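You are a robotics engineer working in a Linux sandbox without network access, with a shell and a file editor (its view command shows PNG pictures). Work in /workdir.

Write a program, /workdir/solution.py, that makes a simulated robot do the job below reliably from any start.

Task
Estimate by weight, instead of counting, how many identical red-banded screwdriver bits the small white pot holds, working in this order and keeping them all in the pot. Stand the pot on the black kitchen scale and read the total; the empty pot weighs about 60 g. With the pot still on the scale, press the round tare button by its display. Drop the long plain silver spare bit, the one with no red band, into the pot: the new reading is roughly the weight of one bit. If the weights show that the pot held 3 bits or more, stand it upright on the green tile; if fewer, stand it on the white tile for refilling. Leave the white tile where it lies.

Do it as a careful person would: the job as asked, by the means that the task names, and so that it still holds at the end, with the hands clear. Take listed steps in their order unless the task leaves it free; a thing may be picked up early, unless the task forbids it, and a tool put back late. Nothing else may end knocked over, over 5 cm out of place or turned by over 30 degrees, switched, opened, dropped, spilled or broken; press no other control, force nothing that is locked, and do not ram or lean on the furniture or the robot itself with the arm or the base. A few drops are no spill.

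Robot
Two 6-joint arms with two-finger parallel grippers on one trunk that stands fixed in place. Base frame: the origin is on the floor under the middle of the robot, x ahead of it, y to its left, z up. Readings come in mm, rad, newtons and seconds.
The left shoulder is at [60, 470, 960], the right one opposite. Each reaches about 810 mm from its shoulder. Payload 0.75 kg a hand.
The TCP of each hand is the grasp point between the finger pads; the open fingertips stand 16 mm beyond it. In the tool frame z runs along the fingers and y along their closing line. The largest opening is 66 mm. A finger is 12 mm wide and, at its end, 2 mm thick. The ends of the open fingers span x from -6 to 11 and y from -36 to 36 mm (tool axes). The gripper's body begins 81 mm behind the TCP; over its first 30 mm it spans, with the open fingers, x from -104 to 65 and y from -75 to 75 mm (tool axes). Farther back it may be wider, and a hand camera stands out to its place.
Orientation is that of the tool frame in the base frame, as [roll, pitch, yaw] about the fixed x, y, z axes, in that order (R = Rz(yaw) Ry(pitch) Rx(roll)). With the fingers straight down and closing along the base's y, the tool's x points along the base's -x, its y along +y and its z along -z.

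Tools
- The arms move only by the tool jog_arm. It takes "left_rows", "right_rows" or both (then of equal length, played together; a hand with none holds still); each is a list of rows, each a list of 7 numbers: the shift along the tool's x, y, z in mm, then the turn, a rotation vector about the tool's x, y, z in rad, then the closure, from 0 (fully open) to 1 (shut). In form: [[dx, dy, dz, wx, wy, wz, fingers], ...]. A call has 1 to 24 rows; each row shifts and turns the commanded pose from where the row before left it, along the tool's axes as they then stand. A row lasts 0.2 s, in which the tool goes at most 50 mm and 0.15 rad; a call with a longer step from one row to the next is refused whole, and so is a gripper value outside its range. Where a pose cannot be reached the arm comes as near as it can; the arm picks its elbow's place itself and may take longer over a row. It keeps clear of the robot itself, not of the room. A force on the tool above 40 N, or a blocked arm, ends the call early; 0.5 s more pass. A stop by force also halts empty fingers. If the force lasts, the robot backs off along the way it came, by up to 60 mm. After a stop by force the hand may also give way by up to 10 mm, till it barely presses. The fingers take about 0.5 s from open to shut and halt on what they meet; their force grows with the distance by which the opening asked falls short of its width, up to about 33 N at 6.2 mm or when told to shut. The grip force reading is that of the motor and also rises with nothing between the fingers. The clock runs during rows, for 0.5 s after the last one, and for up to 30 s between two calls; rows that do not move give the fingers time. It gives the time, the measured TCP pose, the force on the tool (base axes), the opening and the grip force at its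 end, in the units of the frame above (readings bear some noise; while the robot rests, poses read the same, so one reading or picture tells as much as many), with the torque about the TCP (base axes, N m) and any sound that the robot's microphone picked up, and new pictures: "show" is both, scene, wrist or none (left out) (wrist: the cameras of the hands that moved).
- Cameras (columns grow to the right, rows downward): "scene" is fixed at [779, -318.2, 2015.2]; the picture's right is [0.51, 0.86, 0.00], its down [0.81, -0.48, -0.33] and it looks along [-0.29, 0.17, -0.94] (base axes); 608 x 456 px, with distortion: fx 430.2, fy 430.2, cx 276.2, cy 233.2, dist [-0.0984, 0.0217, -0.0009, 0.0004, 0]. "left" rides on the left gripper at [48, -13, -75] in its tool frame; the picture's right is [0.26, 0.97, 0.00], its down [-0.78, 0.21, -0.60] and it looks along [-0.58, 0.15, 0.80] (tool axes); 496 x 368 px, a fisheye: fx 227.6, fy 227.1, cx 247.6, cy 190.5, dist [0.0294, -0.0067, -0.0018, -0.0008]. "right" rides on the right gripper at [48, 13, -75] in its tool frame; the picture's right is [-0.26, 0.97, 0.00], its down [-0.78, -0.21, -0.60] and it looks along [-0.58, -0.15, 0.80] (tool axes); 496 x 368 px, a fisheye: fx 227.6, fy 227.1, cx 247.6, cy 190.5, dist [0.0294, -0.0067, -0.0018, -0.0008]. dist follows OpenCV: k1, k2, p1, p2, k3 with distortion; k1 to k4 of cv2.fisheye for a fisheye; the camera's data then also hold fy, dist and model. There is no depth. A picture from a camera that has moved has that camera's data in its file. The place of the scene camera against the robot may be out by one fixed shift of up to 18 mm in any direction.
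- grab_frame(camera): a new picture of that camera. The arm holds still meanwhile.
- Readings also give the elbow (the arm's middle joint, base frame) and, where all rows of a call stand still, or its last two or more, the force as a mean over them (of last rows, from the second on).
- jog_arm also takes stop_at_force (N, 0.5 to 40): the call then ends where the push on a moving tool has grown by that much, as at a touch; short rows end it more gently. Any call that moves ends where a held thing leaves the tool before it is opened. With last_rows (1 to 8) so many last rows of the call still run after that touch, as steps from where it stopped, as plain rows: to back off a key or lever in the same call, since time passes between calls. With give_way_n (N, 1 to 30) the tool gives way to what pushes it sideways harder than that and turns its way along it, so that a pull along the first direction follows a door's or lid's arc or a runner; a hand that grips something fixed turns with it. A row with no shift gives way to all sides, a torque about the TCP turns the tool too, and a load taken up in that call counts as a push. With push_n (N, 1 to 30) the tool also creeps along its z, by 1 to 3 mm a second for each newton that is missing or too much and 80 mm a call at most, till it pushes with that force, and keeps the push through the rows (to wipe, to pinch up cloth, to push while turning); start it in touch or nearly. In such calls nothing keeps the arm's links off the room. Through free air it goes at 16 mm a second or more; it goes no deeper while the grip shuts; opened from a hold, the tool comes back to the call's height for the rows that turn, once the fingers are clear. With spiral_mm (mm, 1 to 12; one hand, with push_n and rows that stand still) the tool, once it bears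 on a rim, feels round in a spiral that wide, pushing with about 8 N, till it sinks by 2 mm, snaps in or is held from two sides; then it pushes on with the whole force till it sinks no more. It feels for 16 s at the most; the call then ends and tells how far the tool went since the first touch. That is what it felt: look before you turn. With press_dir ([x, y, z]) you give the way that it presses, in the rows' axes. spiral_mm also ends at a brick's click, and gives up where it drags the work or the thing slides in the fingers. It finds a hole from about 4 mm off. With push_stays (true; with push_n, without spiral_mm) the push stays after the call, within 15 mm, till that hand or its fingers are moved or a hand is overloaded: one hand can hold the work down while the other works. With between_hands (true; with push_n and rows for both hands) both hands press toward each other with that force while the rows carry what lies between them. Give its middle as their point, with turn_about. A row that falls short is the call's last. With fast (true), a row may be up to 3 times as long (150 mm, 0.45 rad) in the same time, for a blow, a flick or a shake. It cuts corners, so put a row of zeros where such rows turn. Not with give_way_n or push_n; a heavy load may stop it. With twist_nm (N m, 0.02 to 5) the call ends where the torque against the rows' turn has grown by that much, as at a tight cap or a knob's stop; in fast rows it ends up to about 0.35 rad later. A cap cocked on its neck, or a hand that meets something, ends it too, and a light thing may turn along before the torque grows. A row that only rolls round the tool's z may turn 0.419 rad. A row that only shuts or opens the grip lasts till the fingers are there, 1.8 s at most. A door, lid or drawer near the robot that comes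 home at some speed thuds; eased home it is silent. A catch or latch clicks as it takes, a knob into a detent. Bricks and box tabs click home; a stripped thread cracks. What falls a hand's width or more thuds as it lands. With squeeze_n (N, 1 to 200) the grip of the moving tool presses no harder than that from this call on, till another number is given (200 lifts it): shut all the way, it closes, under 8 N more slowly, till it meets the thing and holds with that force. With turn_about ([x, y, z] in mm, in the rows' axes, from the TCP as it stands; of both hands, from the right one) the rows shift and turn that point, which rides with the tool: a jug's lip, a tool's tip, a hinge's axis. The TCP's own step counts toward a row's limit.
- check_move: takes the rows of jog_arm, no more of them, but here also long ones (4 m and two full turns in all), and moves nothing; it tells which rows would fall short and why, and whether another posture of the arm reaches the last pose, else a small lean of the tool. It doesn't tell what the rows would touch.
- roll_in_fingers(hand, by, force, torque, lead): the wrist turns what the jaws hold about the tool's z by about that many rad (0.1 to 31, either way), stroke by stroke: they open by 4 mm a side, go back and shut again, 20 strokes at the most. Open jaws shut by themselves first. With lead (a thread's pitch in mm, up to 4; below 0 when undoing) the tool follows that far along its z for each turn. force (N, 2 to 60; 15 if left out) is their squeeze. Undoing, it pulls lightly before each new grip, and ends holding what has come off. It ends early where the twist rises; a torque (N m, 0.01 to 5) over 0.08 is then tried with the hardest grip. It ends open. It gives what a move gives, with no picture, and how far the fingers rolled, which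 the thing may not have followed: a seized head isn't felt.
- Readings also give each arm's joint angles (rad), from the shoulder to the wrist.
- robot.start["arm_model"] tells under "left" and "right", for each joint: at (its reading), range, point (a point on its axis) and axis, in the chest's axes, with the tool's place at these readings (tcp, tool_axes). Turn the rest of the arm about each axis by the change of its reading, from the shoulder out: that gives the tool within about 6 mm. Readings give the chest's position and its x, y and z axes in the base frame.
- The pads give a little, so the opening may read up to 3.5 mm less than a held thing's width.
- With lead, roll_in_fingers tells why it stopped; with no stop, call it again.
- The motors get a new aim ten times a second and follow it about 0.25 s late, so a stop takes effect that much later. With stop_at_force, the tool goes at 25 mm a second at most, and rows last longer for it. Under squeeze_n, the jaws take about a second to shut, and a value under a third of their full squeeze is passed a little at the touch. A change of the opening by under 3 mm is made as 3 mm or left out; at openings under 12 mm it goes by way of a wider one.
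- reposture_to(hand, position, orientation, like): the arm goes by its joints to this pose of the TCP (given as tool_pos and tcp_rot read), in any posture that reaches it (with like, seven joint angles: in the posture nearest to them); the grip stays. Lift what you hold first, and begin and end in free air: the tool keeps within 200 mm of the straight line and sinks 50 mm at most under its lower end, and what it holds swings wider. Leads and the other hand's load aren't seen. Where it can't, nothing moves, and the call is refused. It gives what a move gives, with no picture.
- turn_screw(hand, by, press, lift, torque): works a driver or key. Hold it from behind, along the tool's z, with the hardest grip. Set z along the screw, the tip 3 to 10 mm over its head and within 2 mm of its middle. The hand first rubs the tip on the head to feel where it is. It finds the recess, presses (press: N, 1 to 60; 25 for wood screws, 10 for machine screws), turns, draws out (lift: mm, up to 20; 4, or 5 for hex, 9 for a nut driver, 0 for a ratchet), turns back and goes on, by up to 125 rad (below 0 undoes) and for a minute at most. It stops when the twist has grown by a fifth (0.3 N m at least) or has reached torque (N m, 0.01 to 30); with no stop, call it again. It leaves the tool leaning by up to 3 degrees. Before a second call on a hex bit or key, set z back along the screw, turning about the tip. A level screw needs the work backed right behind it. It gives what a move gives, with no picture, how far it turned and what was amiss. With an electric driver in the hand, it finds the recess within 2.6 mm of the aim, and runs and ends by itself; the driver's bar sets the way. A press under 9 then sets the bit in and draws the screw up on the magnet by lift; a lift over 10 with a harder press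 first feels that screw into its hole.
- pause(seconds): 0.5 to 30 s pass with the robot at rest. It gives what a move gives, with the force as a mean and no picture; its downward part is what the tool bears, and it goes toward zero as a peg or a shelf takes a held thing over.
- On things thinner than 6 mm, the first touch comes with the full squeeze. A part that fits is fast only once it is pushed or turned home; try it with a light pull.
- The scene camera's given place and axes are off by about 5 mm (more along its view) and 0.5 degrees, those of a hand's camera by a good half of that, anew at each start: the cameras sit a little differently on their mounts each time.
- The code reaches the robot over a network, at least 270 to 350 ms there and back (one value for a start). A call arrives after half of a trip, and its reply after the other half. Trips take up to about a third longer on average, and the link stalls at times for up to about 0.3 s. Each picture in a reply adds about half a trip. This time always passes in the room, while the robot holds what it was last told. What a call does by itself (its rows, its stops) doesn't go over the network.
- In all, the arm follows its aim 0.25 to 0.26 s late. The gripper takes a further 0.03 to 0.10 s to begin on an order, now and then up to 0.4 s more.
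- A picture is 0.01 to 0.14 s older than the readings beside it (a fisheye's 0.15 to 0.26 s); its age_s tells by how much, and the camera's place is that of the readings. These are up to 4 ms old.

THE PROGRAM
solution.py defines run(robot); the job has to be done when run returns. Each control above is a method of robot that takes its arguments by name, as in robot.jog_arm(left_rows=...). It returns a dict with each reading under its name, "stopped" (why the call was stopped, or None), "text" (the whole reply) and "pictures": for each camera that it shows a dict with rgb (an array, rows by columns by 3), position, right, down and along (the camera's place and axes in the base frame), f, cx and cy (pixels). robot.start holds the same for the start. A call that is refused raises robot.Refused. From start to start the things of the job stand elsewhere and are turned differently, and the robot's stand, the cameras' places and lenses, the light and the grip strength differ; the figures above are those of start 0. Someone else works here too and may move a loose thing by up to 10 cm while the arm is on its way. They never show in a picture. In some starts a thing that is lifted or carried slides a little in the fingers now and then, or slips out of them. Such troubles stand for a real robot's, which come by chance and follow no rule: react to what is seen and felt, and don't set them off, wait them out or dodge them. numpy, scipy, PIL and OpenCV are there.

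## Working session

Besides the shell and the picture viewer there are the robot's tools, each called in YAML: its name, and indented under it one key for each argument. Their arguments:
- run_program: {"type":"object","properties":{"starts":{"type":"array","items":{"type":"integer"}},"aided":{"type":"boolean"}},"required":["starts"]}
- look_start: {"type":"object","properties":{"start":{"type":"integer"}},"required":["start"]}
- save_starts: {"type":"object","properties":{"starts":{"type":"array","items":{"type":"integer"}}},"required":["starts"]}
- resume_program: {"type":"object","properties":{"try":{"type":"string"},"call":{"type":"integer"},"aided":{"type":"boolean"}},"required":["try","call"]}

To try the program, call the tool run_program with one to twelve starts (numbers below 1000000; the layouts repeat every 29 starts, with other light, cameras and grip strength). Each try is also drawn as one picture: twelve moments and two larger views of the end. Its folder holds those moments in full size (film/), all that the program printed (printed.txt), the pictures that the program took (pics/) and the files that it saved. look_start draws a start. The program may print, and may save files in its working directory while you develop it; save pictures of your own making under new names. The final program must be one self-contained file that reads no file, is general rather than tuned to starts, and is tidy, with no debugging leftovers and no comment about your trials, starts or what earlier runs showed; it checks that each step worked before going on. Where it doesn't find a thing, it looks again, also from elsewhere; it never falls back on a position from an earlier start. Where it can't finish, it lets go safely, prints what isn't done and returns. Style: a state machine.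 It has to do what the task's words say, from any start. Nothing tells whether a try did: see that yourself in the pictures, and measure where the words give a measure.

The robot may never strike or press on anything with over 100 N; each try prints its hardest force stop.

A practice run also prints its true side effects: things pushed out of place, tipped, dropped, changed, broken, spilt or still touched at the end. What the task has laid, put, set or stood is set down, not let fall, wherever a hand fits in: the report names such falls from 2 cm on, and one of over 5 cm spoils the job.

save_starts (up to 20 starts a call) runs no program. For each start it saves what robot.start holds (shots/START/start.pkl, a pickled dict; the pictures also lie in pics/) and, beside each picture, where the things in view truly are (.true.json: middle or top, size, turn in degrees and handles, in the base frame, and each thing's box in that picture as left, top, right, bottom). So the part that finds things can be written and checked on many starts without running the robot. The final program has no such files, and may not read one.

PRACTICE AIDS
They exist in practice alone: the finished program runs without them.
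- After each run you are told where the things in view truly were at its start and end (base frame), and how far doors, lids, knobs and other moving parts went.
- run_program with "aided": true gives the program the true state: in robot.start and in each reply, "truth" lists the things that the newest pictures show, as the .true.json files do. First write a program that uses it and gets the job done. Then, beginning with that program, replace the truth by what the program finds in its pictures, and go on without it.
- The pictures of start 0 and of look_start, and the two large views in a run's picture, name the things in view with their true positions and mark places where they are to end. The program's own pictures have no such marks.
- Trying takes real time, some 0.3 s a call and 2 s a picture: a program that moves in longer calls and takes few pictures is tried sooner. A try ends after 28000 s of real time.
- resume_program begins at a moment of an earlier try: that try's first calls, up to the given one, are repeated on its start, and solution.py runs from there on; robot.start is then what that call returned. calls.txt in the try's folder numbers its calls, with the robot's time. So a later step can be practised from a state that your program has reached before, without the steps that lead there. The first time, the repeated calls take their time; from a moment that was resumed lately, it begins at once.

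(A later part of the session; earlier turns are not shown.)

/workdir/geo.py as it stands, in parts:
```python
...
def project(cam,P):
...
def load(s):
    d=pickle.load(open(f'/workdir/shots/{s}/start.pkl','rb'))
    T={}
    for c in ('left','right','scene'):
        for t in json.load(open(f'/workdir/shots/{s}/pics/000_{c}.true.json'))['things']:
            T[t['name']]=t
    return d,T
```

```bash
cd /workdir/runs/003_start1; ls . pics film; head -45 printed.txt | cut -c1-400; head -5 calls.txt
```

```text
.:
calls.txt
film
film.png
log.pkl
pics
printed.txt
solution.py

film:
00_0s.png
01_7s.png
02_13s.png
03_15s.png
04_21s.png
05_26s.png
06_38s.png
07_41s.png
08_49s.png
09_52s.png
10_60s.png
11_60s.png

pics:
000_left.json
000_left.png
000_right.json
000_right.png
000_scene.json
000_scene.png
005_right.json
005_right.png
005_scene.json
005_scene.png
008_right.json
008_right.png
009_right.json
009_right.png
011_right.json
011_right.png
011_scene.json
011_scene.png
034_right.json
034_right.png
036_right.json
036_right.png
037_right.json
037_right.png
037_scene.json
037_scene.png
038_right.json
038_right.png
040_left.json
040_left.png
042_left.json
042_left.png
043_left.json
043_left.png
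043_scene.json
043_scene.png
044_left.json
044_left.png
046_left.json
046_left.png
/workdir/runs/003_start1 True ['Refused', 'start']
zero t=1.1 err [0.  0.1 0. ] [0. 0. 0.] F [2.4, 2.6, 4.9] w 66.0 0.0 q [0.853, -0.037, 0.0, 1.351, 0.002, 1.834, 0.853] None
zero t=2.4 err [ 0.   0.1 -0.1] [0. 0. 0.] F [2.3, 2.2, 4.4] w 66.0 0.0 q [0.853, -0.037, 0.0, 1.351, 0.002, 1.834, 0.853] None
zero t=3.7 err [ 0.   0.1 -0.2] [0. 0. 0.] F [1.9, 1.7, 2.9] w 66.0 0.0 q [0.853, -0.037, 0.0, 1.351, 0.002, 1.834, 0.853] None
clock: 3.7
left_tool_pos: [281.8, 69.9, 1095.2]
left_tcp_rot: [3.129, -0.007, -3.141]
left_contact_force: [6.1, -11.1, 8.7]
left_mean force: [6.32, -12.06, 8.6]
left_torque: [0.38, 0.11, 0.02]
left_width: 66.0
left_grasp_force: 0.1
left_joint angles: [1.065, 0.4, 0.0, 0.895, 0.0, 1.861, 1.065]
left_elbow: [142.9, 319.9, 1212.9]
right_tool_pos: [281.7, -215.8, 1138.2]
right_tcp_rot: [-3.136, -0.005, 3.141]
right_contact_force: [1.9, 1.7, 2.9]
right_mean force: [1.71, 1.97, 3.52]
right_torque: [-0.27, 0.15, -0.01]
right_width: 66.0
right_grasp_force: 0.0
right_joint angles: [0.853, -0.037, 0.0, 1.351, 0.002, 1.834, 0.853]
right_elbow: [92.0, -433.0, 1262.0]
right joints allow a turn about the tool's z of: [2.094, -3.84]
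chest position: [0.1, -0.3, 960.1]
chest axes: [[1.0, 0.0, 0.0], [0.0, 1.0, 0.0], [0.0, 0.0, 1.0]]
dict_keys(['stopped', 'text', 'clock', 'left_tool_pos', 'left_tcp_rot', 'left_contact_force', 'left_mean force', 'left_torque', 'left_width', 'left_grasp_force', 'left_joint angles', 'left_elbow', 'right_tool_pos', 'right_tcp_rot', 'right_contact_force', 'right_mean force', 'right_torque', 'right_width', 'right_grasp_force', 'right_joint angles', 'right_elbow', "right joints allow a turn about the
{'stopped': None, 'text': 'right hand would fall short: row 1 (row 1: joint 5 at its end (1 is at the shoulder); short by 224.0 mm and 0.0 rad; no clear posture reaches the last pose from here)', 'right hand would fall short': 'row 1 (row 1: joint 5 at its end (1 is at the shoulder); short by 224.0 mm and 0.0 rad; no clear posture reaches the last pose from here)', 'truth': [{'name': 'glue pot', '
look1 t=6.5 err [-3.9 -0.1  1.1] [ 0.2  0.2 -0.1] F [-13.7, -4.2, -5.9] w 66.0 0.0 q [0.346, 0.176, 0.0, 1.374, 0.005, 1.593, -0.002] None
zero t=8.2 err [-2.1  0.2  1. ] [ 0.3  0.1 -0. ] F [-9.7, -2.4, -4.2] w 66.0 0.2 q [0.344, 0.182, 0.0, 1.368, 0.005, 1.593, -0.005] None
zero t=9.6 err [-2.   0.1  1. ] [ 0.3  0.1 -0. ] F [-8.8, -3.4, -3.4] w 66.0 0.0 q [0.344, 0.182, 0.0, 1.367, 0.005, 1.593, -0.005] None
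look2 t=11.2 err [-3.  -2.8  1.2] [-0.   0.7  0.1] F [-16.0, -6.6, -2.5] w 66.0 0.1 q [0.368, 0.487, 0.0, 1.14, 0.005, 1.527, 0.017] None
look3 t=13.2 err [ -1.    2.  -17.8] [-0.4  2.2  0.1] F [20.4, 7.9, 0.6] w 66.0 0.1 q [0.346, 0.49, 0.0, 1.316, 0.01, 0.939, -0.01] None
look4 t=14.8 err [ -0.4   3.4 -18.1] [-0.5  2.6  0.2] F [17.7, 7.0, -3.4] w 30.0 0.0 q [0.332, 0.422, 0.0, 1.595, 0.054, 0.384, -0.061] None
step[0, 0, 3] t=16.3 err [ -0.8   3.2 -18.5] [-0.3  2.2  0.1] F [9.0, 4.9, -6.8] w 30.0 0.0 q [0.332, 0.417, 0.0, 1.6, 0.058, 0.379, -0.063] None
step[0, 0, 3] t=17.4 err [ -1.6   2.8 -20.7] [-0.3  2.5  0.2] F [5.7, 3.0, -7.4] w 30.0 0.1 q [0.332, 0.414, 0.0, 1.6, 0.058, 0.386, -0.063] None
step[0, 0, 3] t=18.4 err [ -2.3   2.6 -21.4] [-0.3  2.5  0.2] F [2.7, 2.1, -7.5] w 30.0 0.2 q [0.33, 0.408, 0.0, 1.6, 0.058, 0.393, -0.065] None
step[0, 0, -3] t=19.5 err [ -2.2   1.8 -17.9] [-0.3  2.5  0.2] F [10.4, 4.8, -2.6] w 30.0 0.0 q [0.33, 0.407, 0.0, 1.599, 0.058, 0.393, -0.065] None
step[0, 0, -3] t=20.6 err [ -1.4   1.9 -14. ] [-0.3  2.1  0.1] F [6.8, 3.1, -1.8] w 30.0 0.0 q [0.33, 0.407, 0.0, 1.599, 0.059, 0.387, -0.066] None
step[0, 0, -3] t=21.7 err [-0.3  2.3 -9.8] [-0.1  1.6  0.2] F [11.4, 5.0, 0.9] w 30.0 0.0 q [0.328, 0.407, 0.0, 1.6, 0.061, 0.379, -0.07] None
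step[0, 3, 0] t=22.8 err [-0.2 -0.8 -9.8] [-0.   1.6  0. ] F [4.2, 0.2, 0.9] w 30.0 0.1 q [0.33, 0.407, 0.0, 1.602, 0.054, 0.375, -0.059] None
step[0, 3, 0] t=23.8 err [-1.  -0.9 -9.9] [-0.1  1.6  0.1] F [-0.4, -1.1, -0.1] w 30.0 0.0 q [0.337, 0.407, 0.0, 1.602, 0.04, 0.375, -0.042] None
step[0, 3, 0] t=24.9 err [-1.6 -1.1 -9.4] [-0.1  1.5 -0.1] F [-8.1, -4.7, -3.8] w 30.0 0.1 q [0.342, 0.407, 0.0, 1.6, 0.026, 0.375, -0.024] None
step[0, -3, 0] t=25.9 err [-1.6  2.4 -9.1] [-0.1  1.5  0.1] F [0.0, 0.6, -1.8] w 30.0 0.1 q [0.342, 0.407, 0.0, 1.599, 0.031, 0.375, -0.031] None
step[0, -3, 0] t=27.0 err [-0.7  2.6 -8.6] [-0.1  1.5  0.2] F [9.5, 4.0, 1.4] w 30.0 0.0 q [0.337, 0.405, 0.0, 1.599, 0.047, 0.375, -0.051] None
1 1.1 s jog_arm
2 2.4 s jog_arm
3 3.7 s jog_arm
4 4.0 s check_move
5 6.5 s jog_arm
```

View /workdir/runs/003_start1/film.png

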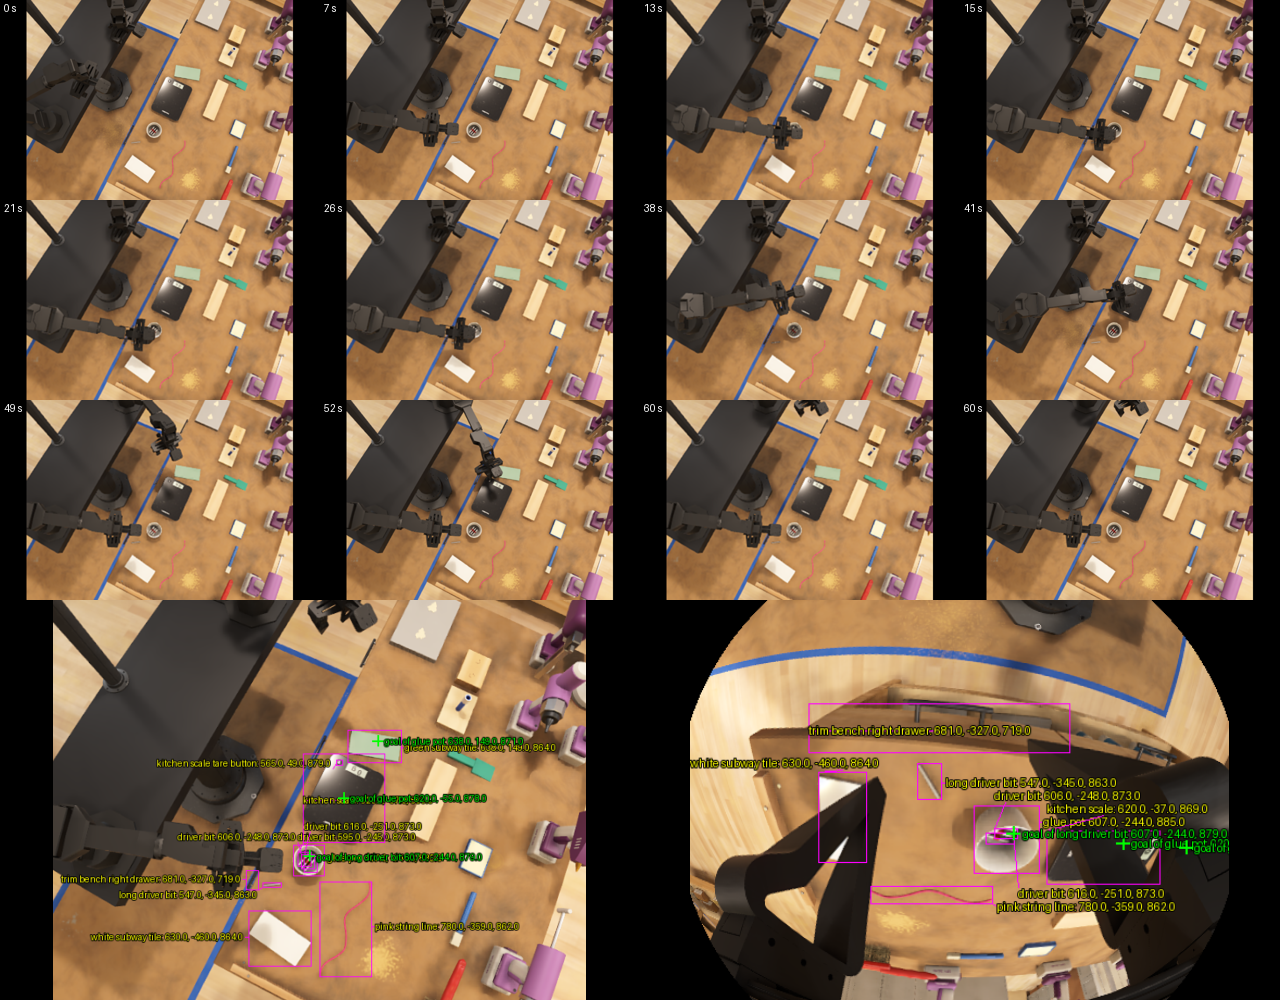

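```bash
cd /workdir; cat > mont.py <<'E'
import sys
from PIL import Image, ImageDraw
def mont(files,out,cols=3,scale=1):
    ims=[Image.open(f).convert('RGB') for f in files]
    w=max(i.width for i in ims);h=max(i.height for i in ims)
    w=int(w*scale);h=int(h*scale)
    rows=(len(ims)+cols-1)//cols
    M=Image.new('RGB',(w*cols,h*rows))
    for k,(im,f) in enumerate(zip(ims,files)):
        im=im.resize((int(im.width*scale),int(im.height*scale)),Image.BICUBIC)
        ImageDraw.Draw(im).text((4,4),f.split('/')[-1],fill=(255,255,0))
        M.paste(im,((k%cols)*w,(k//cols)*h))
    M.save(out)
if __name__=='__main__':
    mont(sys.argv[4:],sys.argv[1],int(sys.argv[2]),float(sys.argv[3]))
E
cd runs/003_start1/pics; python3 /workdir/mont.py /tmp/a.png 3 1 005_right.png 008_right.png 009_right.png 011_right.png 034_right.png 036_right.png 037_right.png 038_right.png 040_left.png 042_left.png 043_left.png 044_left.png
```

```text
(no output)
```

View /tmp/a.png

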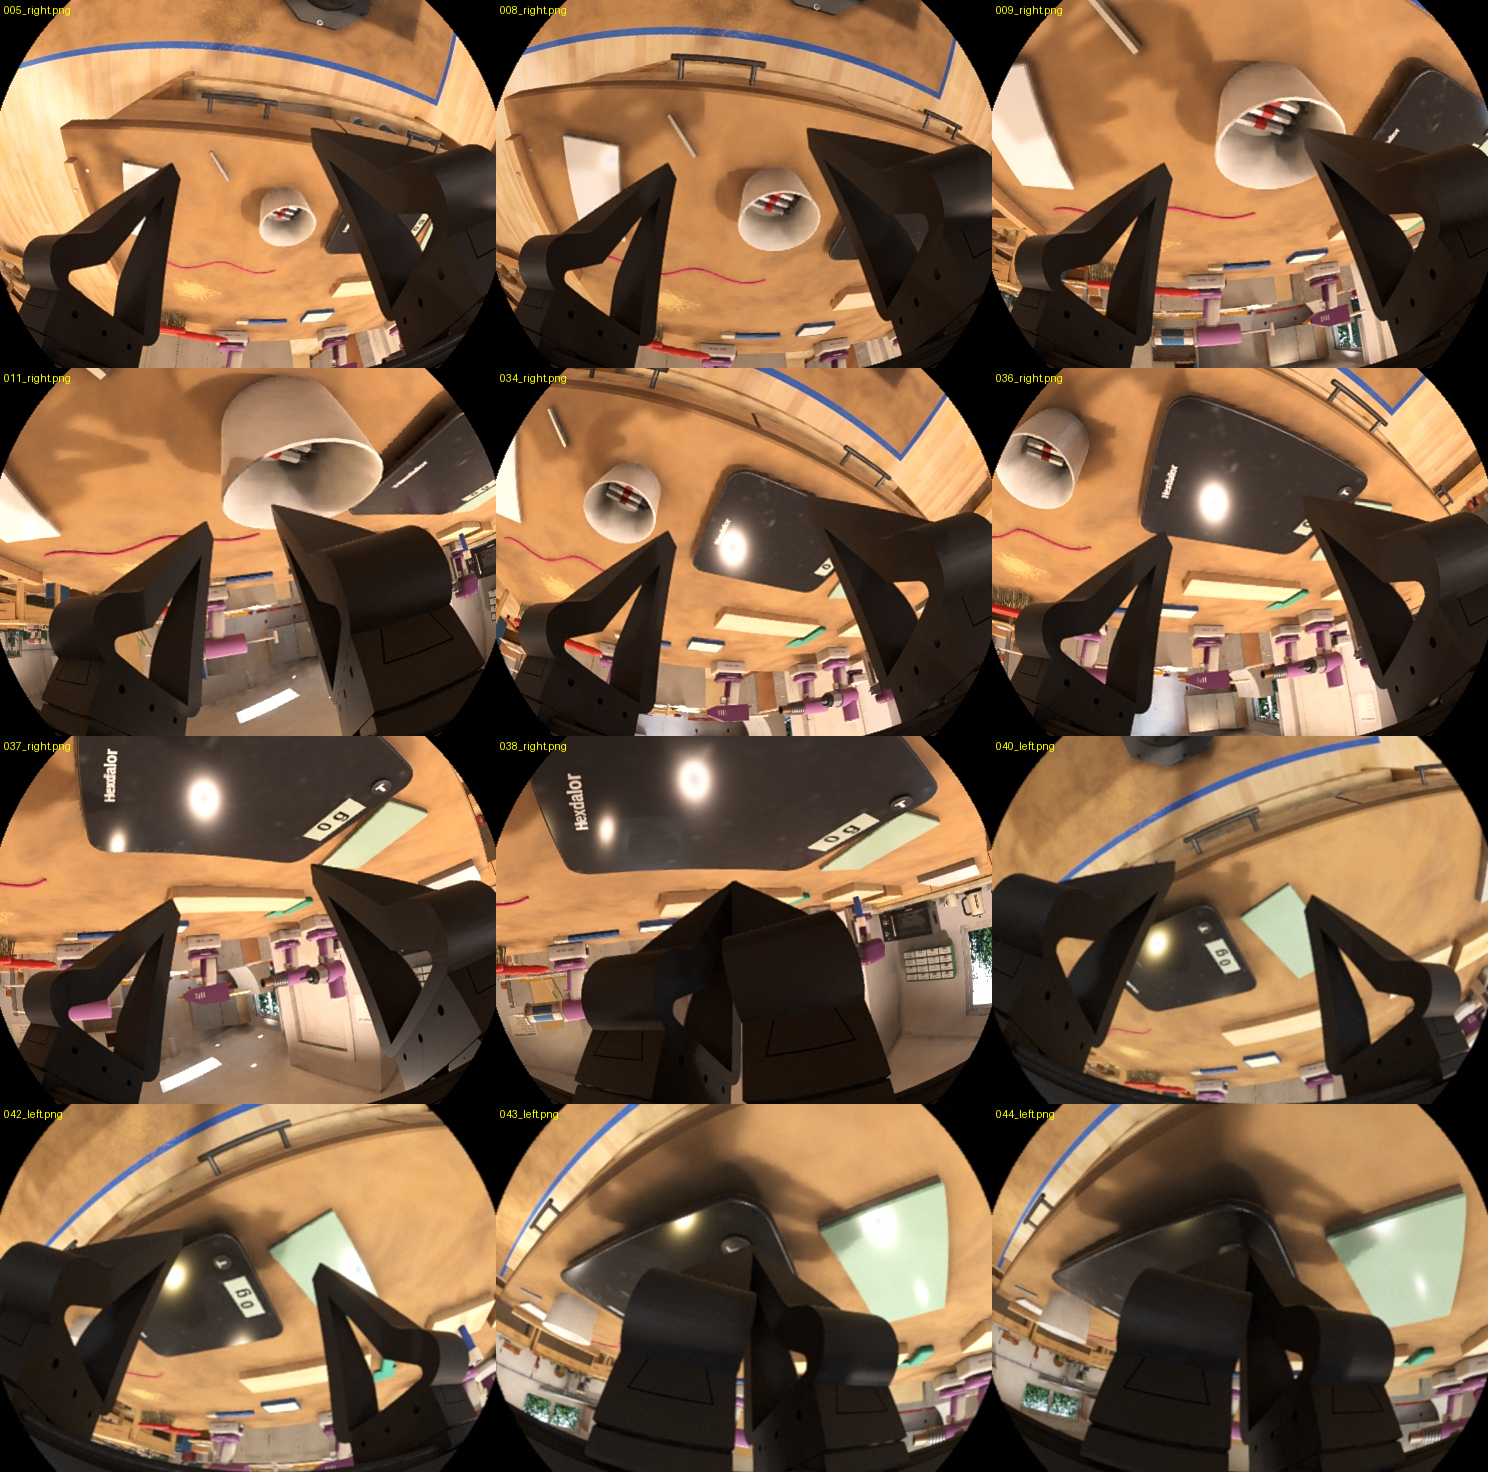

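```bash
cd /workdir; cat > kin.py <<'E'
import numpy as np
from scipy.spatial.transform import Rotation as Rot
J=[0,1,3,4,5,6]
class Kin:
    def __init__(s,start,h):
        m=start['arm_model'][h]; o=np.array(start['chest position'])
        s.at=np.array(m['at'])[J]; s.pt=np.array(m['point'])[J]+o
        a=np.array(m['axis'])[J]; s.ax=a/np.linalg.norm(a,axis=1)[:,None]
        s.rng=np.array(m['range'])[J]; s.tcp=np.array(m['tcp'])+o
        s.R=Rot.from_matrix(np.array(m['tool_axes']).T).as_matrix()
    def fk(s,q):
        R=np.eye(3);t=np.zeros(3);ax=[];pt=[]
        for i in range(6):
            ax.append(R@s.ax[i]);pt.append(R@s.pt[i]+t)
            Ri=Rot.from_rotvec(s.ax[i]*(q[i]-s.at[i])).as_matrix()
            t=t+R@(s.pt[i]-Ri@s.pt[i]);R=R@Ri
        p=R@s.tcp+t; ax=np.array(ax);pt=np.array(pt)
        return p,R@s.R,np.vstack([np.cross(ax,p-pt).T,ax.T])
    def ik(s,p,R,q):
        q=np.array(q,float)
        for _ in range(100):
            p0,R0,Jm=s.fk(q)
            e=np.r_[p-p0,200*Rot.from_matrix(R@R0.T).as_rotvec()]
            if np.abs(e).max()<0.01:break
            Jm=Jm*np.r_[1,1,1,200,200,200][:,None]
            dq=np.linalg.solve(Jm.T@Jm+25*np.eye(6),Jm.T@e)
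            q+=dq*min(1,0.3/np.abs(dq).max())
        return q,np.abs(e).max()
E
cat > an1.py <<'E'
import pickle,numpy as np
from kin import *
np.set_printoptions(precision=1,suppress=True,linewidth=200)
L=pickle.load(open('runs/003_start1/log.pkl','rb')); S=pickle.load(open('shots/1/start.pkl','rb'))
K={h:Kin(S,h) for h in('left','right')}
prev={}
for tag,h,cmd,r in L:
    q=np.array(r[h+'_joint angles'])[J]; p,R,_=K[h].fk(q)
    qc,e=K[h].ik(*cmd,q)
    print('%-16s'%tag,h[0],'fk-read',p-r[h+'_tool_pos'],'dqcmd',1000*(qc-prev.get(h,qc)),'q-qc',1000*(q-qc), 'T',r[h+'_torque'])
    prev[h]=qc
E
python3 an1.py
```

```text
zero             r fk-read [ 0.  -0.2  0.1] dqcmd [0. 0. 0. 0. 0. 0.] q-qc [-1.  -1.2  1.   1.3 -1.5 -1.1] T [-0.34, 0.21, -0.02]
zero             r fk-read [ 0.  -0.2  0.2] dqcmd [0. 0. 0. 0. 0. 0.] q-qc [-1.  -1.2  1.   1.3 -1.5 -1.1] T [-0.28, 0.19, 0.0]
zero             r fk-read [ 0.  -0.2  0.3] dqcmd [0. 0. 0. 0. 0. 0.] q-qc [-1.  -1.2  1.   1.3 -1.5 -1.1] T [-0.27, 0.15, -0.01]
look1            r fk-read [0.3 0.1 0.4] dqcmd [-508.5  223.5   12.9   -0.7 -243.6 -858.3] q-qc [  0.4 -11.7  11.1   5.1   1.1   2.2] T [-0.03, -0.03, -0.06]
zero             r fk-read [ 0.4 -0.4 -0.2] dqcmd [ 0. -0.  0.  0. -0. -0.] q-qc [-1.6 -5.7  5.1  5.1  1.1 -0.8] T [0.01, -0.17, -0.06]
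zero             r fk-read [ 0.4 -0.3  0.1] dqcmd [-0. -0.  0. -0.  0. -0.] q-qc [-1.6 -5.7  4.1  5.1  1.1 -0.8] T [0.0, -0.14, -0.03]
look2            r fk-read [ 0.1 -0.3 -0.5] dqcmd [  28.2  305.4 -230.6    0.   -74.8   28.2] q-qc [-5.7 -6.1  7.7  5.   9.9 -7. ] T [-0.2, 0.38, 0.03]
look3            r fk-read [0.  0.  0.4] dqcmd [ -29.6  -38.7  193.7    2.6 -591.3  -30.7] q-qc [  1.9  35.6 -10.    7.5  13.3  -3.3] T [-0.16, 0.3, 0.03]
look4            r fk-read [0.2 0.  0.8] dqcmd [ -15.9  -69.9  288.4   39.4 -567.2  -48.1] q-qc [  3.8  37.4 -19.4  12.1  25.5  -6.2] T [-0.14, 0.2, 0.02]
step[0, 0, 3]    r fk-read [ 0.   0.3 -0.3] dqcmd [ 0.  -4.1 -4.4 -0.9  8.5  1. ] q-qc [  3.8  36.5 -10.   17.   12.   -9.2] T [0.11, -0.4, -0.02]
step[0, 0, 3]    r fk-read [-0.1  0.4 -0.3] dqcmd [-0.  -4.  -4.5 -0.9  8.5  1. ] q-qc [  3.8  37.5  -5.5  17.9  10.5 -10.2] T [0.11, -0.38, 0.02]
step[0, 0, 3]    r fk-read [ 0.1 -0.7 -0. ] dqcmd [-0.  -3.9 -4.6 -0.8  8.5  0.9] q-qc [  1.8  35.5  -0.9  18.7   9.  -13.1] T [0.09, -0.38, -0.02]
step[0, 0, -3]   r fk-read [0.3 0.2 0.5] dqcmd [-0.   3.9  4.6  0.9 -8.5 -0.9] q-qc [  1.8  30.5  -6.5  17.9  17.5 -12.1] T [-0.19, 0.4, 0.04]
step[0, 0, -3]   r fk-read [0.3 0.4 0.4] dqcmd [-0.   4.   4.5  0.9 -8.5 -1. ] q-qc [  1.8  26.5 -11.   18.   20.  -12.2] T [-0.22, 0.43, -0.01]
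step[0, 0, -3]   r fk-read [ 0.4 -0.7 -0.1] dqcmd [-0.   4.1  4.4  0.9 -8.5 -1. ] q-qc [ -0.2  22.4 -14.4  19.   20.5 -15.2] T [-0.19, 0.4, 0.06]
step[0, 3, 0]    r fk-read [ 0.1 -0.  -0.4] dqcmd [  6.4   2.9  -4.7 -13.1   1.6  16.8] q-qc [ -4.6  19.5  -7.7  25.1  14.9 -21. ] T [-0.04, 0.35, -0.05]
step[0, 3, 0]    r fk-read [-0.1 -0.1 -0.4] dqcmd [  6.4   3.   -4.9 -12.9   1.7  16.6] q-qc [ -4.   16.5  -2.8  24.   13.2 -20.6] T [0.01, 0.21, -0.04]
step[0, 3, 0]    r fk-read [ 0.4 -0.9 -0.1] dqcmd [  6.4   3.1  -5.  -12.7   1.8  16.4] q-qc [ -5.4  13.4   0.1  22.8  11.3 -19. ] T [0.15, -0.29, -0.05]
step[0, -3, 0]   r fk-read [ 0.5 -1.   0. ] dqcmd [ -6.4  -3.1   5.   12.7  -1.8 -16.4] q-qc [ 1.  16.5 -5.8 15.  13.2 -9.6] T [-0.06, -0.08, 0.01]
step[0, -3, 0]   r fk-read [0.3 0.2 0.8] dqcmd [ -6.4  -3.    4.9  12.9  -1.7 -16.6] q-qc [  2.4  17.5 -10.7  18.1  14.9 -13. ] T [-0.16, 0.3, 0.05]
step[0, -3, 0]   r fk-read [0.1 0.3 0.6] dqcmd [ -6.4  -2.9   4.7  13.1  -1.6 -16.8] q-qc [  3.8  20.4 -14.4  16.1  16.5 -10.2] T [-0.09, 0.09, 0.01]
step[3, 0, 0]    r fk-read [ 0.6 -0.8  0.6] dqcmd [ -2.2   8.6 -13.9   3.7   5.4  -5. ] q-qc [  2.   11.9  -0.5  15.3  11.1 -10.2] T [-0.06, -0.14, 0.04]
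step[3, 0, 0]    r fk-read [-0.  -0.1  0.4] dqcmd [ -2.2   8.6 -14.    3.6   5.5  -4.8] q-qc [  2.1   3.3   1.4  16.8   9.7 -12.5] T [0.02, -0.43, 0.01]
step[3, 0, 0]    r fk-read [ 0.4 -0.3  0.2] dqcmd [ -2.1   8.7 -14.1   3.4   5.6  -4.6] q-qc [ 3.2 -2.4  1.6 13.3  9.1 -9.9] T [0.03, -0.39, 0.0]
step[-3, 0, 0]   r fk-read [-0.2  0.1  0.2] dqcmd [ 2.1 -8.7 14.1 -3.4 -5.6  4.6] q-qc [  1.1   6.3 -10.6  18.7  16.7 -14.5] T [-0.09, 0.29, 0.02]
step[-3, 0, 0]   r fk-read [ 0.3 -0.1  0.7] dqcmd [ 2.2 -8.6 14.  -3.6 -5.5  4.8] q-qc [ -1.   14.9 -13.5  20.3  18.1 -19.2] T [-0.06, 0.44, 0.03]
step[-3, 0, 0]   r fk-read [0.3 0.2 0.9] dqcmd [ 2.2 -8.6 13.9 -3.7 -5.4  5. ] q-qc [ -3.2  23.4 -14.4  23.   18.5 -20.2] T [-0.05, 0.45, -0.01]
up               r fk-read [ 0.4 -0.3  0. ] dqcmd [  0.  -58.1 -86.8 -11.5 144.8  12.6] q-qc [ -3.2  36.5   1.4  21.5   6.7 -18.8] T [0.21, -0.27, -0.03]
scale1           r fk-read [ 0.2 -0.8 -0.1] dqcmd [ 300.1  241.7 -644.9  -27.5 1013.8   24.2] q-qc [-7.3 -8.3 11.3  2.  -9.  -3. ] T [0.04, -0.24, -0.08]
scale2           r fk-read [-0.  -0.4 -0.1] dqcmd [  19.2   86.     3.2   -3.9 -351.    19.3] q-qc [-3.6 -0.3 -5.9  2.9 16.  -1.3] T [-0.31, 0.28, 0.02]
scale3           r fk-read [ 0.8 -0.9 -0. ] dqcmd [  -7.7   91.7   68.3    7.6 -509.1  -11.5] q-qc [  2.1  -4.  -12.2  -6.7  22.1  10.2] T [-0.21, 0.22, -0.03]
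scale4           r fk-read [ 0.3 -0.5  0.5] dqcmd [  -0.1  -11.8  167.9    4.6 -243.3   -4.8] q-qc [  2.2   7.8 -17.1  -4.4  21.4   8. ] T [-0.17, 0.08, -0.03]
back             r fk-read [ 0.2 -0.8  0. ] dqcmd [-294.2 -546.5  240.8  -11.4 1178.3   10.8] q-qc [-3.6 32.3  0.1 10.1 -3.9 -0.8] T [0.25, -0.23, -0.01]
L1               l fk-read [-0.4 -0.6 -0.8] dqcmd [0. 0. 0. 0. 0. 0.] q-qc [  0.8 -19.1  26.9   6.9 -14.9   3.2] T [-0.17, -0.36, 0.06]
L2               l fk-read [0.2 0.  0.1] dqcmd [  -3.3   30.   125.1    0.7 -329.6   -3.3] q-qc [  0.2  -6.1 -18.2   9.3  14.7  -0.5] T [0.25, 0.16, 0.06]
L3               l fk-read [ 0.3  0.4 -0.6] dqcmd [  17.8  -43.2  292.9   -9.3 -598.7   21. ] q-qc [ -5.6  43.1 -14.1  10.6  14.4  -7.5] T [0.1, 0.17, 0.0]
L4               l fk-read [ 0.4 -0.3  0.1] dqcmd [  0.   16.9  52.9  -0.5 -69.8   0.8] q-qc [ -3.6  13.2 -10.    9.   11.1  -5.3] T [0.27, 0.4, 0.0]
L5               l fk-read [-0.2 -0.7  0.7] dqcmd [  -0.   -26.1 -136.2    1.   162.3   -1.7] q-qc [-1.6 32.2 17.2 10.  -5.1 -3.6] T [-0.28, -0.27, 0.0]
L6               l fk-read [-0.1 -0.3 -0.7] dqcmd [-186.5 -100.8  282.6   23.8 -356.3  -40.2] q-qc [  1.8  43.  -12.3  12.2  18.1   0.7] T [0.21, 0.29, 0.0]
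L7               l fk-read [0.3 0.1 0.6] dqcmd [ -45.1 -578.5  233.1  -15.8 1043.5  -36.6] q-qc [-11.   20.5  -1.4  17.  -13.3  -6.7] T [-0.15, -0.3, 0.1]
```

```bash
cd /workdir; cat > an2.py <<'E'
import pickle,numpy as np,cv2
from geo import *
from PIL import Image
L=pickle.load(open('runs/003_start1/log.pkl','rb'))
ims=[]
def rr(c,sx,sy,r,z,yaw=0):
    P=[]
    for k,(a,b) in enumerate([(1,1),(-1,1),(-1,-1),(1,-1)]):
        for t in np.linspace(0,np.pi/2,6)+k*np.pi/2: P.append([a*(sx/2-r)+r*np.cos(t),b*(sy/2-r)+r*np.sin(t)])
    P=np.array(P+[P[0]]); Q=np.vstack([np.linspace(P[i],P[i+1],8) for i in range(len(P)-1)])
    y=np.radians(yaw); Q=Q@np.array([[np.cos(y),np.sin(y)],[-np.sin(y),np.cos(y)]])+c
    return np.c_[Q,np.full(len(Q),z)]
for tag,h,cmd,r in L:
    if 'pictures' in r and h in r['pictures'] and tag in('look2','look3','look4','scale2','scale3','L2'):
        c=r['pictures'][h]; im=cv2.resize(c['rgb'],None,fx=1.5,fy=1.5,interpolation=cv2.INTER_CUBIC)
        for P in [rr([620,-36],170,220,20,878),rr([607,-244],80,80,40,910),rr([607,-244],60,60,30,860),rr([638,149],150,74,0,868,-164),rr([630,-460],150,74,0,868,-8),rr([547,-345],50,7,0,863,-147),rr([565,50],18,18,9,881)]:
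            uv=(project(c,P)+.5)*1.5-.5
            cv2.polylines(im,[np.int32(uv*16)],True,(0,255,255),1,cv2.LINE_AA,4)
        ims.append(im)
Image.fromarray(np.vstack([np.hstack(ims[i:i+2]) for i in range(0,6,2)])).save('/tmp/a.png')
E
python3 an2.py
```

```text
(no output)
```

View /tmp/a.png

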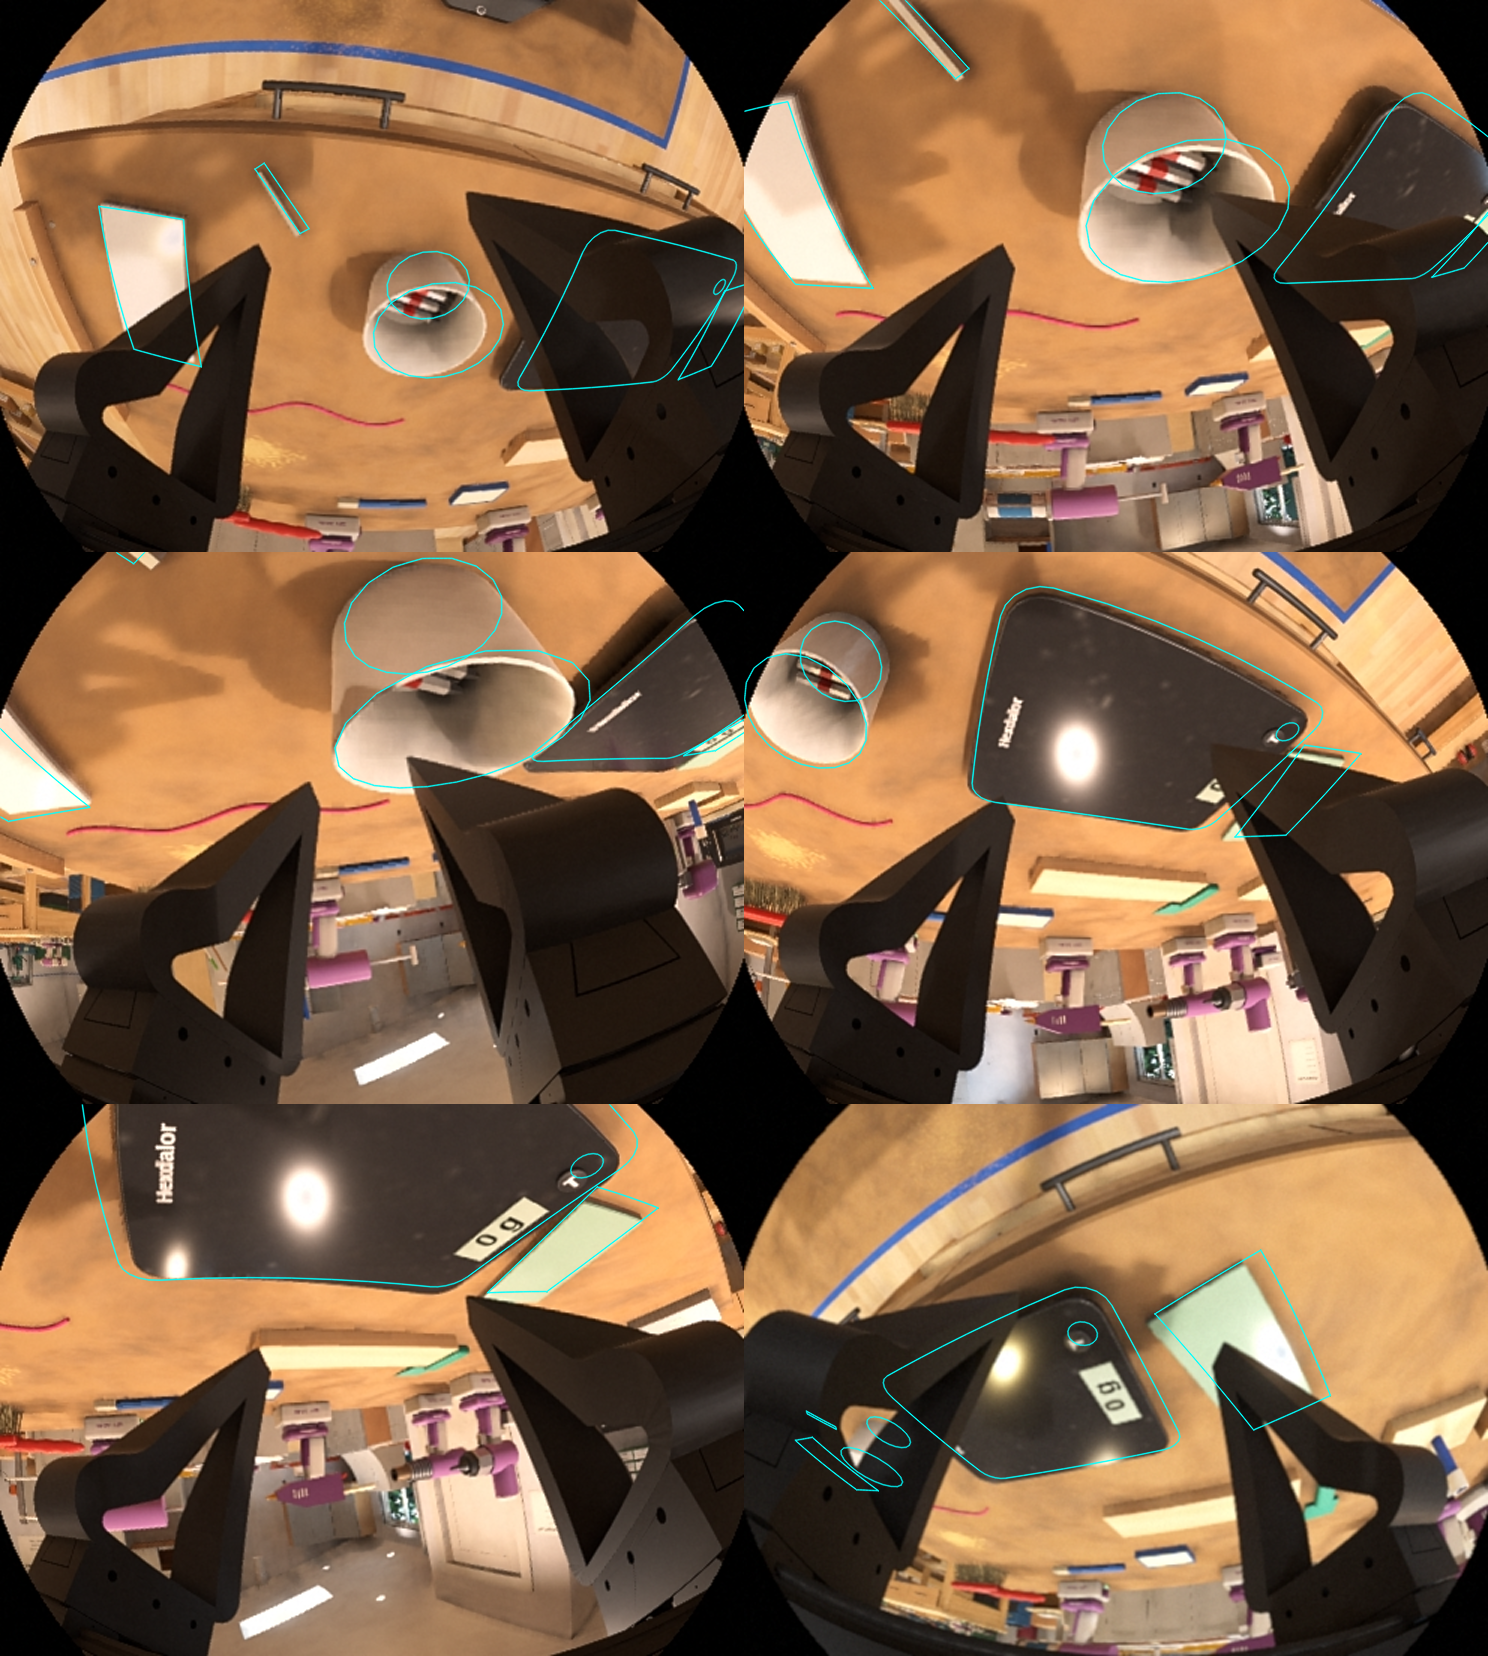

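View /tmp/a.png

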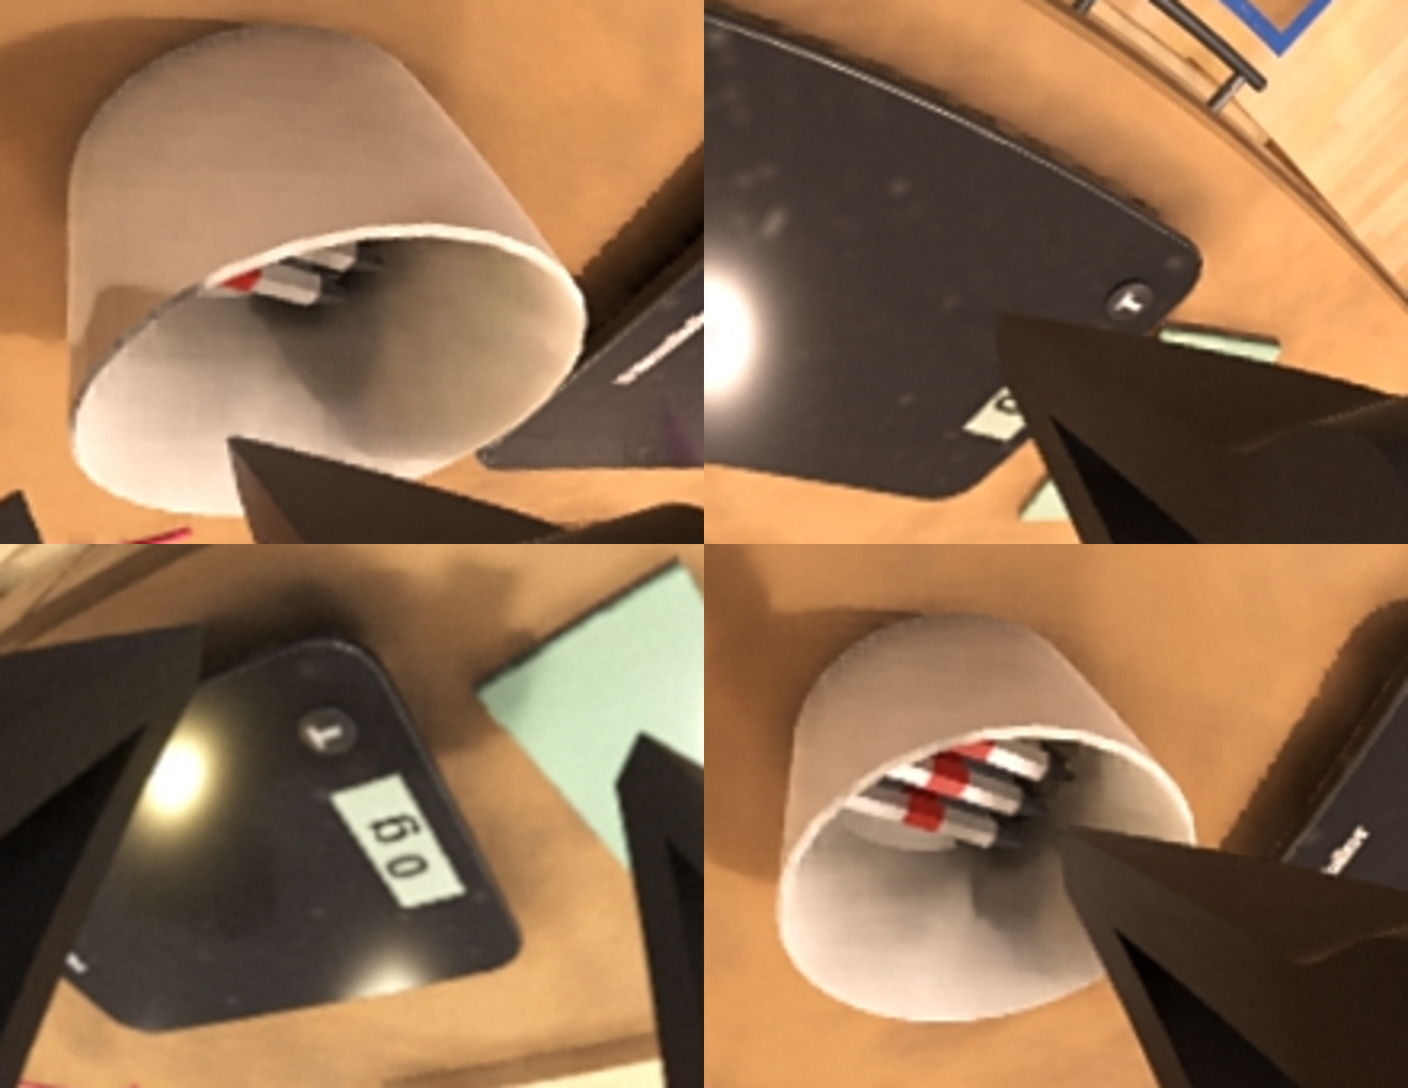

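```bash
cd /workdir; cat > dev/exp2.py <<'E'
import numpy as np, pickle, sys
sys.path.insert(0,'/workdir')
from kin import *
LOG=[]
def pose(r,h): return np.array(r[h+'_tool_pos'],float), Rot.from_euler('xyz',r[h+'_tcp_rot']).as_matrix()
def tool(az,t,roll=0,lean=0):
    R0=np.diag([-1.,1,-1])
    return Rot.from_euler('z',az,degrees=True).as_matrix()@Rot.from_euler('x',lean,degrees=True).as_matrix()@Rot.from_euler('y',-t,degrees=True).as_matrix()@R0@Rot.from_euler('z',roll,degrees=True).as_matrix()
def run(robot):
    rng=np.random.default_rng(int(robot.start['left_tool_pos'][0]*10))
    cmd={h:pose(robot.start,h) for h in ('left','right')}
    K={h:Kin(robot.start,h) for h in cmd}
    Q={h:K[h].ik(*cmd[h],K[h].at)[0] for h in cmd}
    def goq(h,q,g=0,tag='',pic=False,speed=25):
        p0,R0=cmd[h]; p1,R1,_=K[h].fk(q)
        n=int(max(2,np.ceil(np.linalg.norm(p1-p0)/speed),np.ceil(np.abs(q-Q[h]).max()/0.08)))
        rows=[]
        for s in np.arange(1,n+1)/n:
            p,R,_=K[h].fk(Q[h]+(q-Q[h])*s)
            rows.append([*(R0.T@(p-p0)),*Rot.from_matrix(R0.T@R).as_rotvec(),g]); p0,R0=p,R
        rows+=[[0]*6+[g]]*2
        rows=[[float(x) for x in r] for r in rows]
        for i in range(0,len(rows),24): r=robot.jog_arm(**{h+'_rows':rows[i:i+24]})
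        if r['stopped'] or 'short' in r['text']: print(tag,r['stopped'],r['text'])
        cmd[h]=(p0,R0); Q[h]=q.copy()
        P=robot.grab_frame(camera=h) if pic else None
        LOG.append(dict(tag=tag,h=h,q=q.copy(),r=r,pic=P))
    def go(h,p,R,**kw):
        q,e=K[h].ik(np.array(p,float),R,np.r_[Q[h][0],0.5,1.1,0,1,0])
        if e>0.1 or q[2]<0.42: return False
        goq(h,q,**kw); return True
    for h,sy in (('right',-470),('left',470)):
        o='left' if h=='right' else 'right'
        go(o,[300,-sy*1.15,1120],tool(0,0))
        go(h,[400,sy*0.5,1120],tool(0,0))
        T={t['name']:t for t in robot.start['truth']}
        c=np.array(T['kitchen scale pan']['top'])
        if h=='left': c=c+[-20,60,0]
        k=0
        while k<9:
            t=rng.uniform(-5,45); az=np.degrees(np.arctan2(c[1]-sy,c[0]-60))+rng.uniform(-12,12)
            back=rng.uniform(20,120)
            p=c+[-back*np.cos(np.radians(az)),-back*np.sin(np.radians(az)),rng.uniform(90,140)-t*0.4]
            if not go(h,p,tool(az,t,rng.uniform(-25,25)*(k%2),rng.uniform(-6,6)),tag='cal',pic=True): continue
            k+=1
            for j in range(3):
                q=Q[h]+rng.choice([-1,1],6)*rng.uniform(.05,.09,6)
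                if q[2]>0.42 and K[h].fk(q)[0][2]>975: goq(h,q,tag='rnd',speed=15)
        k=0
        while k<12:
            p=np.array([rng.uniform(480,660),sy-np.sign(sy)*rng.uniform(0,350),rng.uniform(990,1030)])
            az=np.degrees(np.arctan2(p[1]-sy,p[0]-60))
            if not go(h,p,tool(az,rng.uniform(0,45),rng.uniform(-40,40),rng.uniform(-6,6)),tag='far'): continue
            k+=1
            for j in range(4):
                q=Q[h]+rng.choice([-1,1],6)*rng.uniform(.05,.09,6)
                if q[2]>0.42 and K[h].fk(q)[0][2]>975: goq(h,q,tag='rnd',speed=15)
        go(h,[400,sy*0.8,1120],tool(0,0))
    pickle.dump((robot.start,LOG),open('log.pkl','wb'))
E
cp dev/exp2.py solution.py
```

```text
(no output)
```

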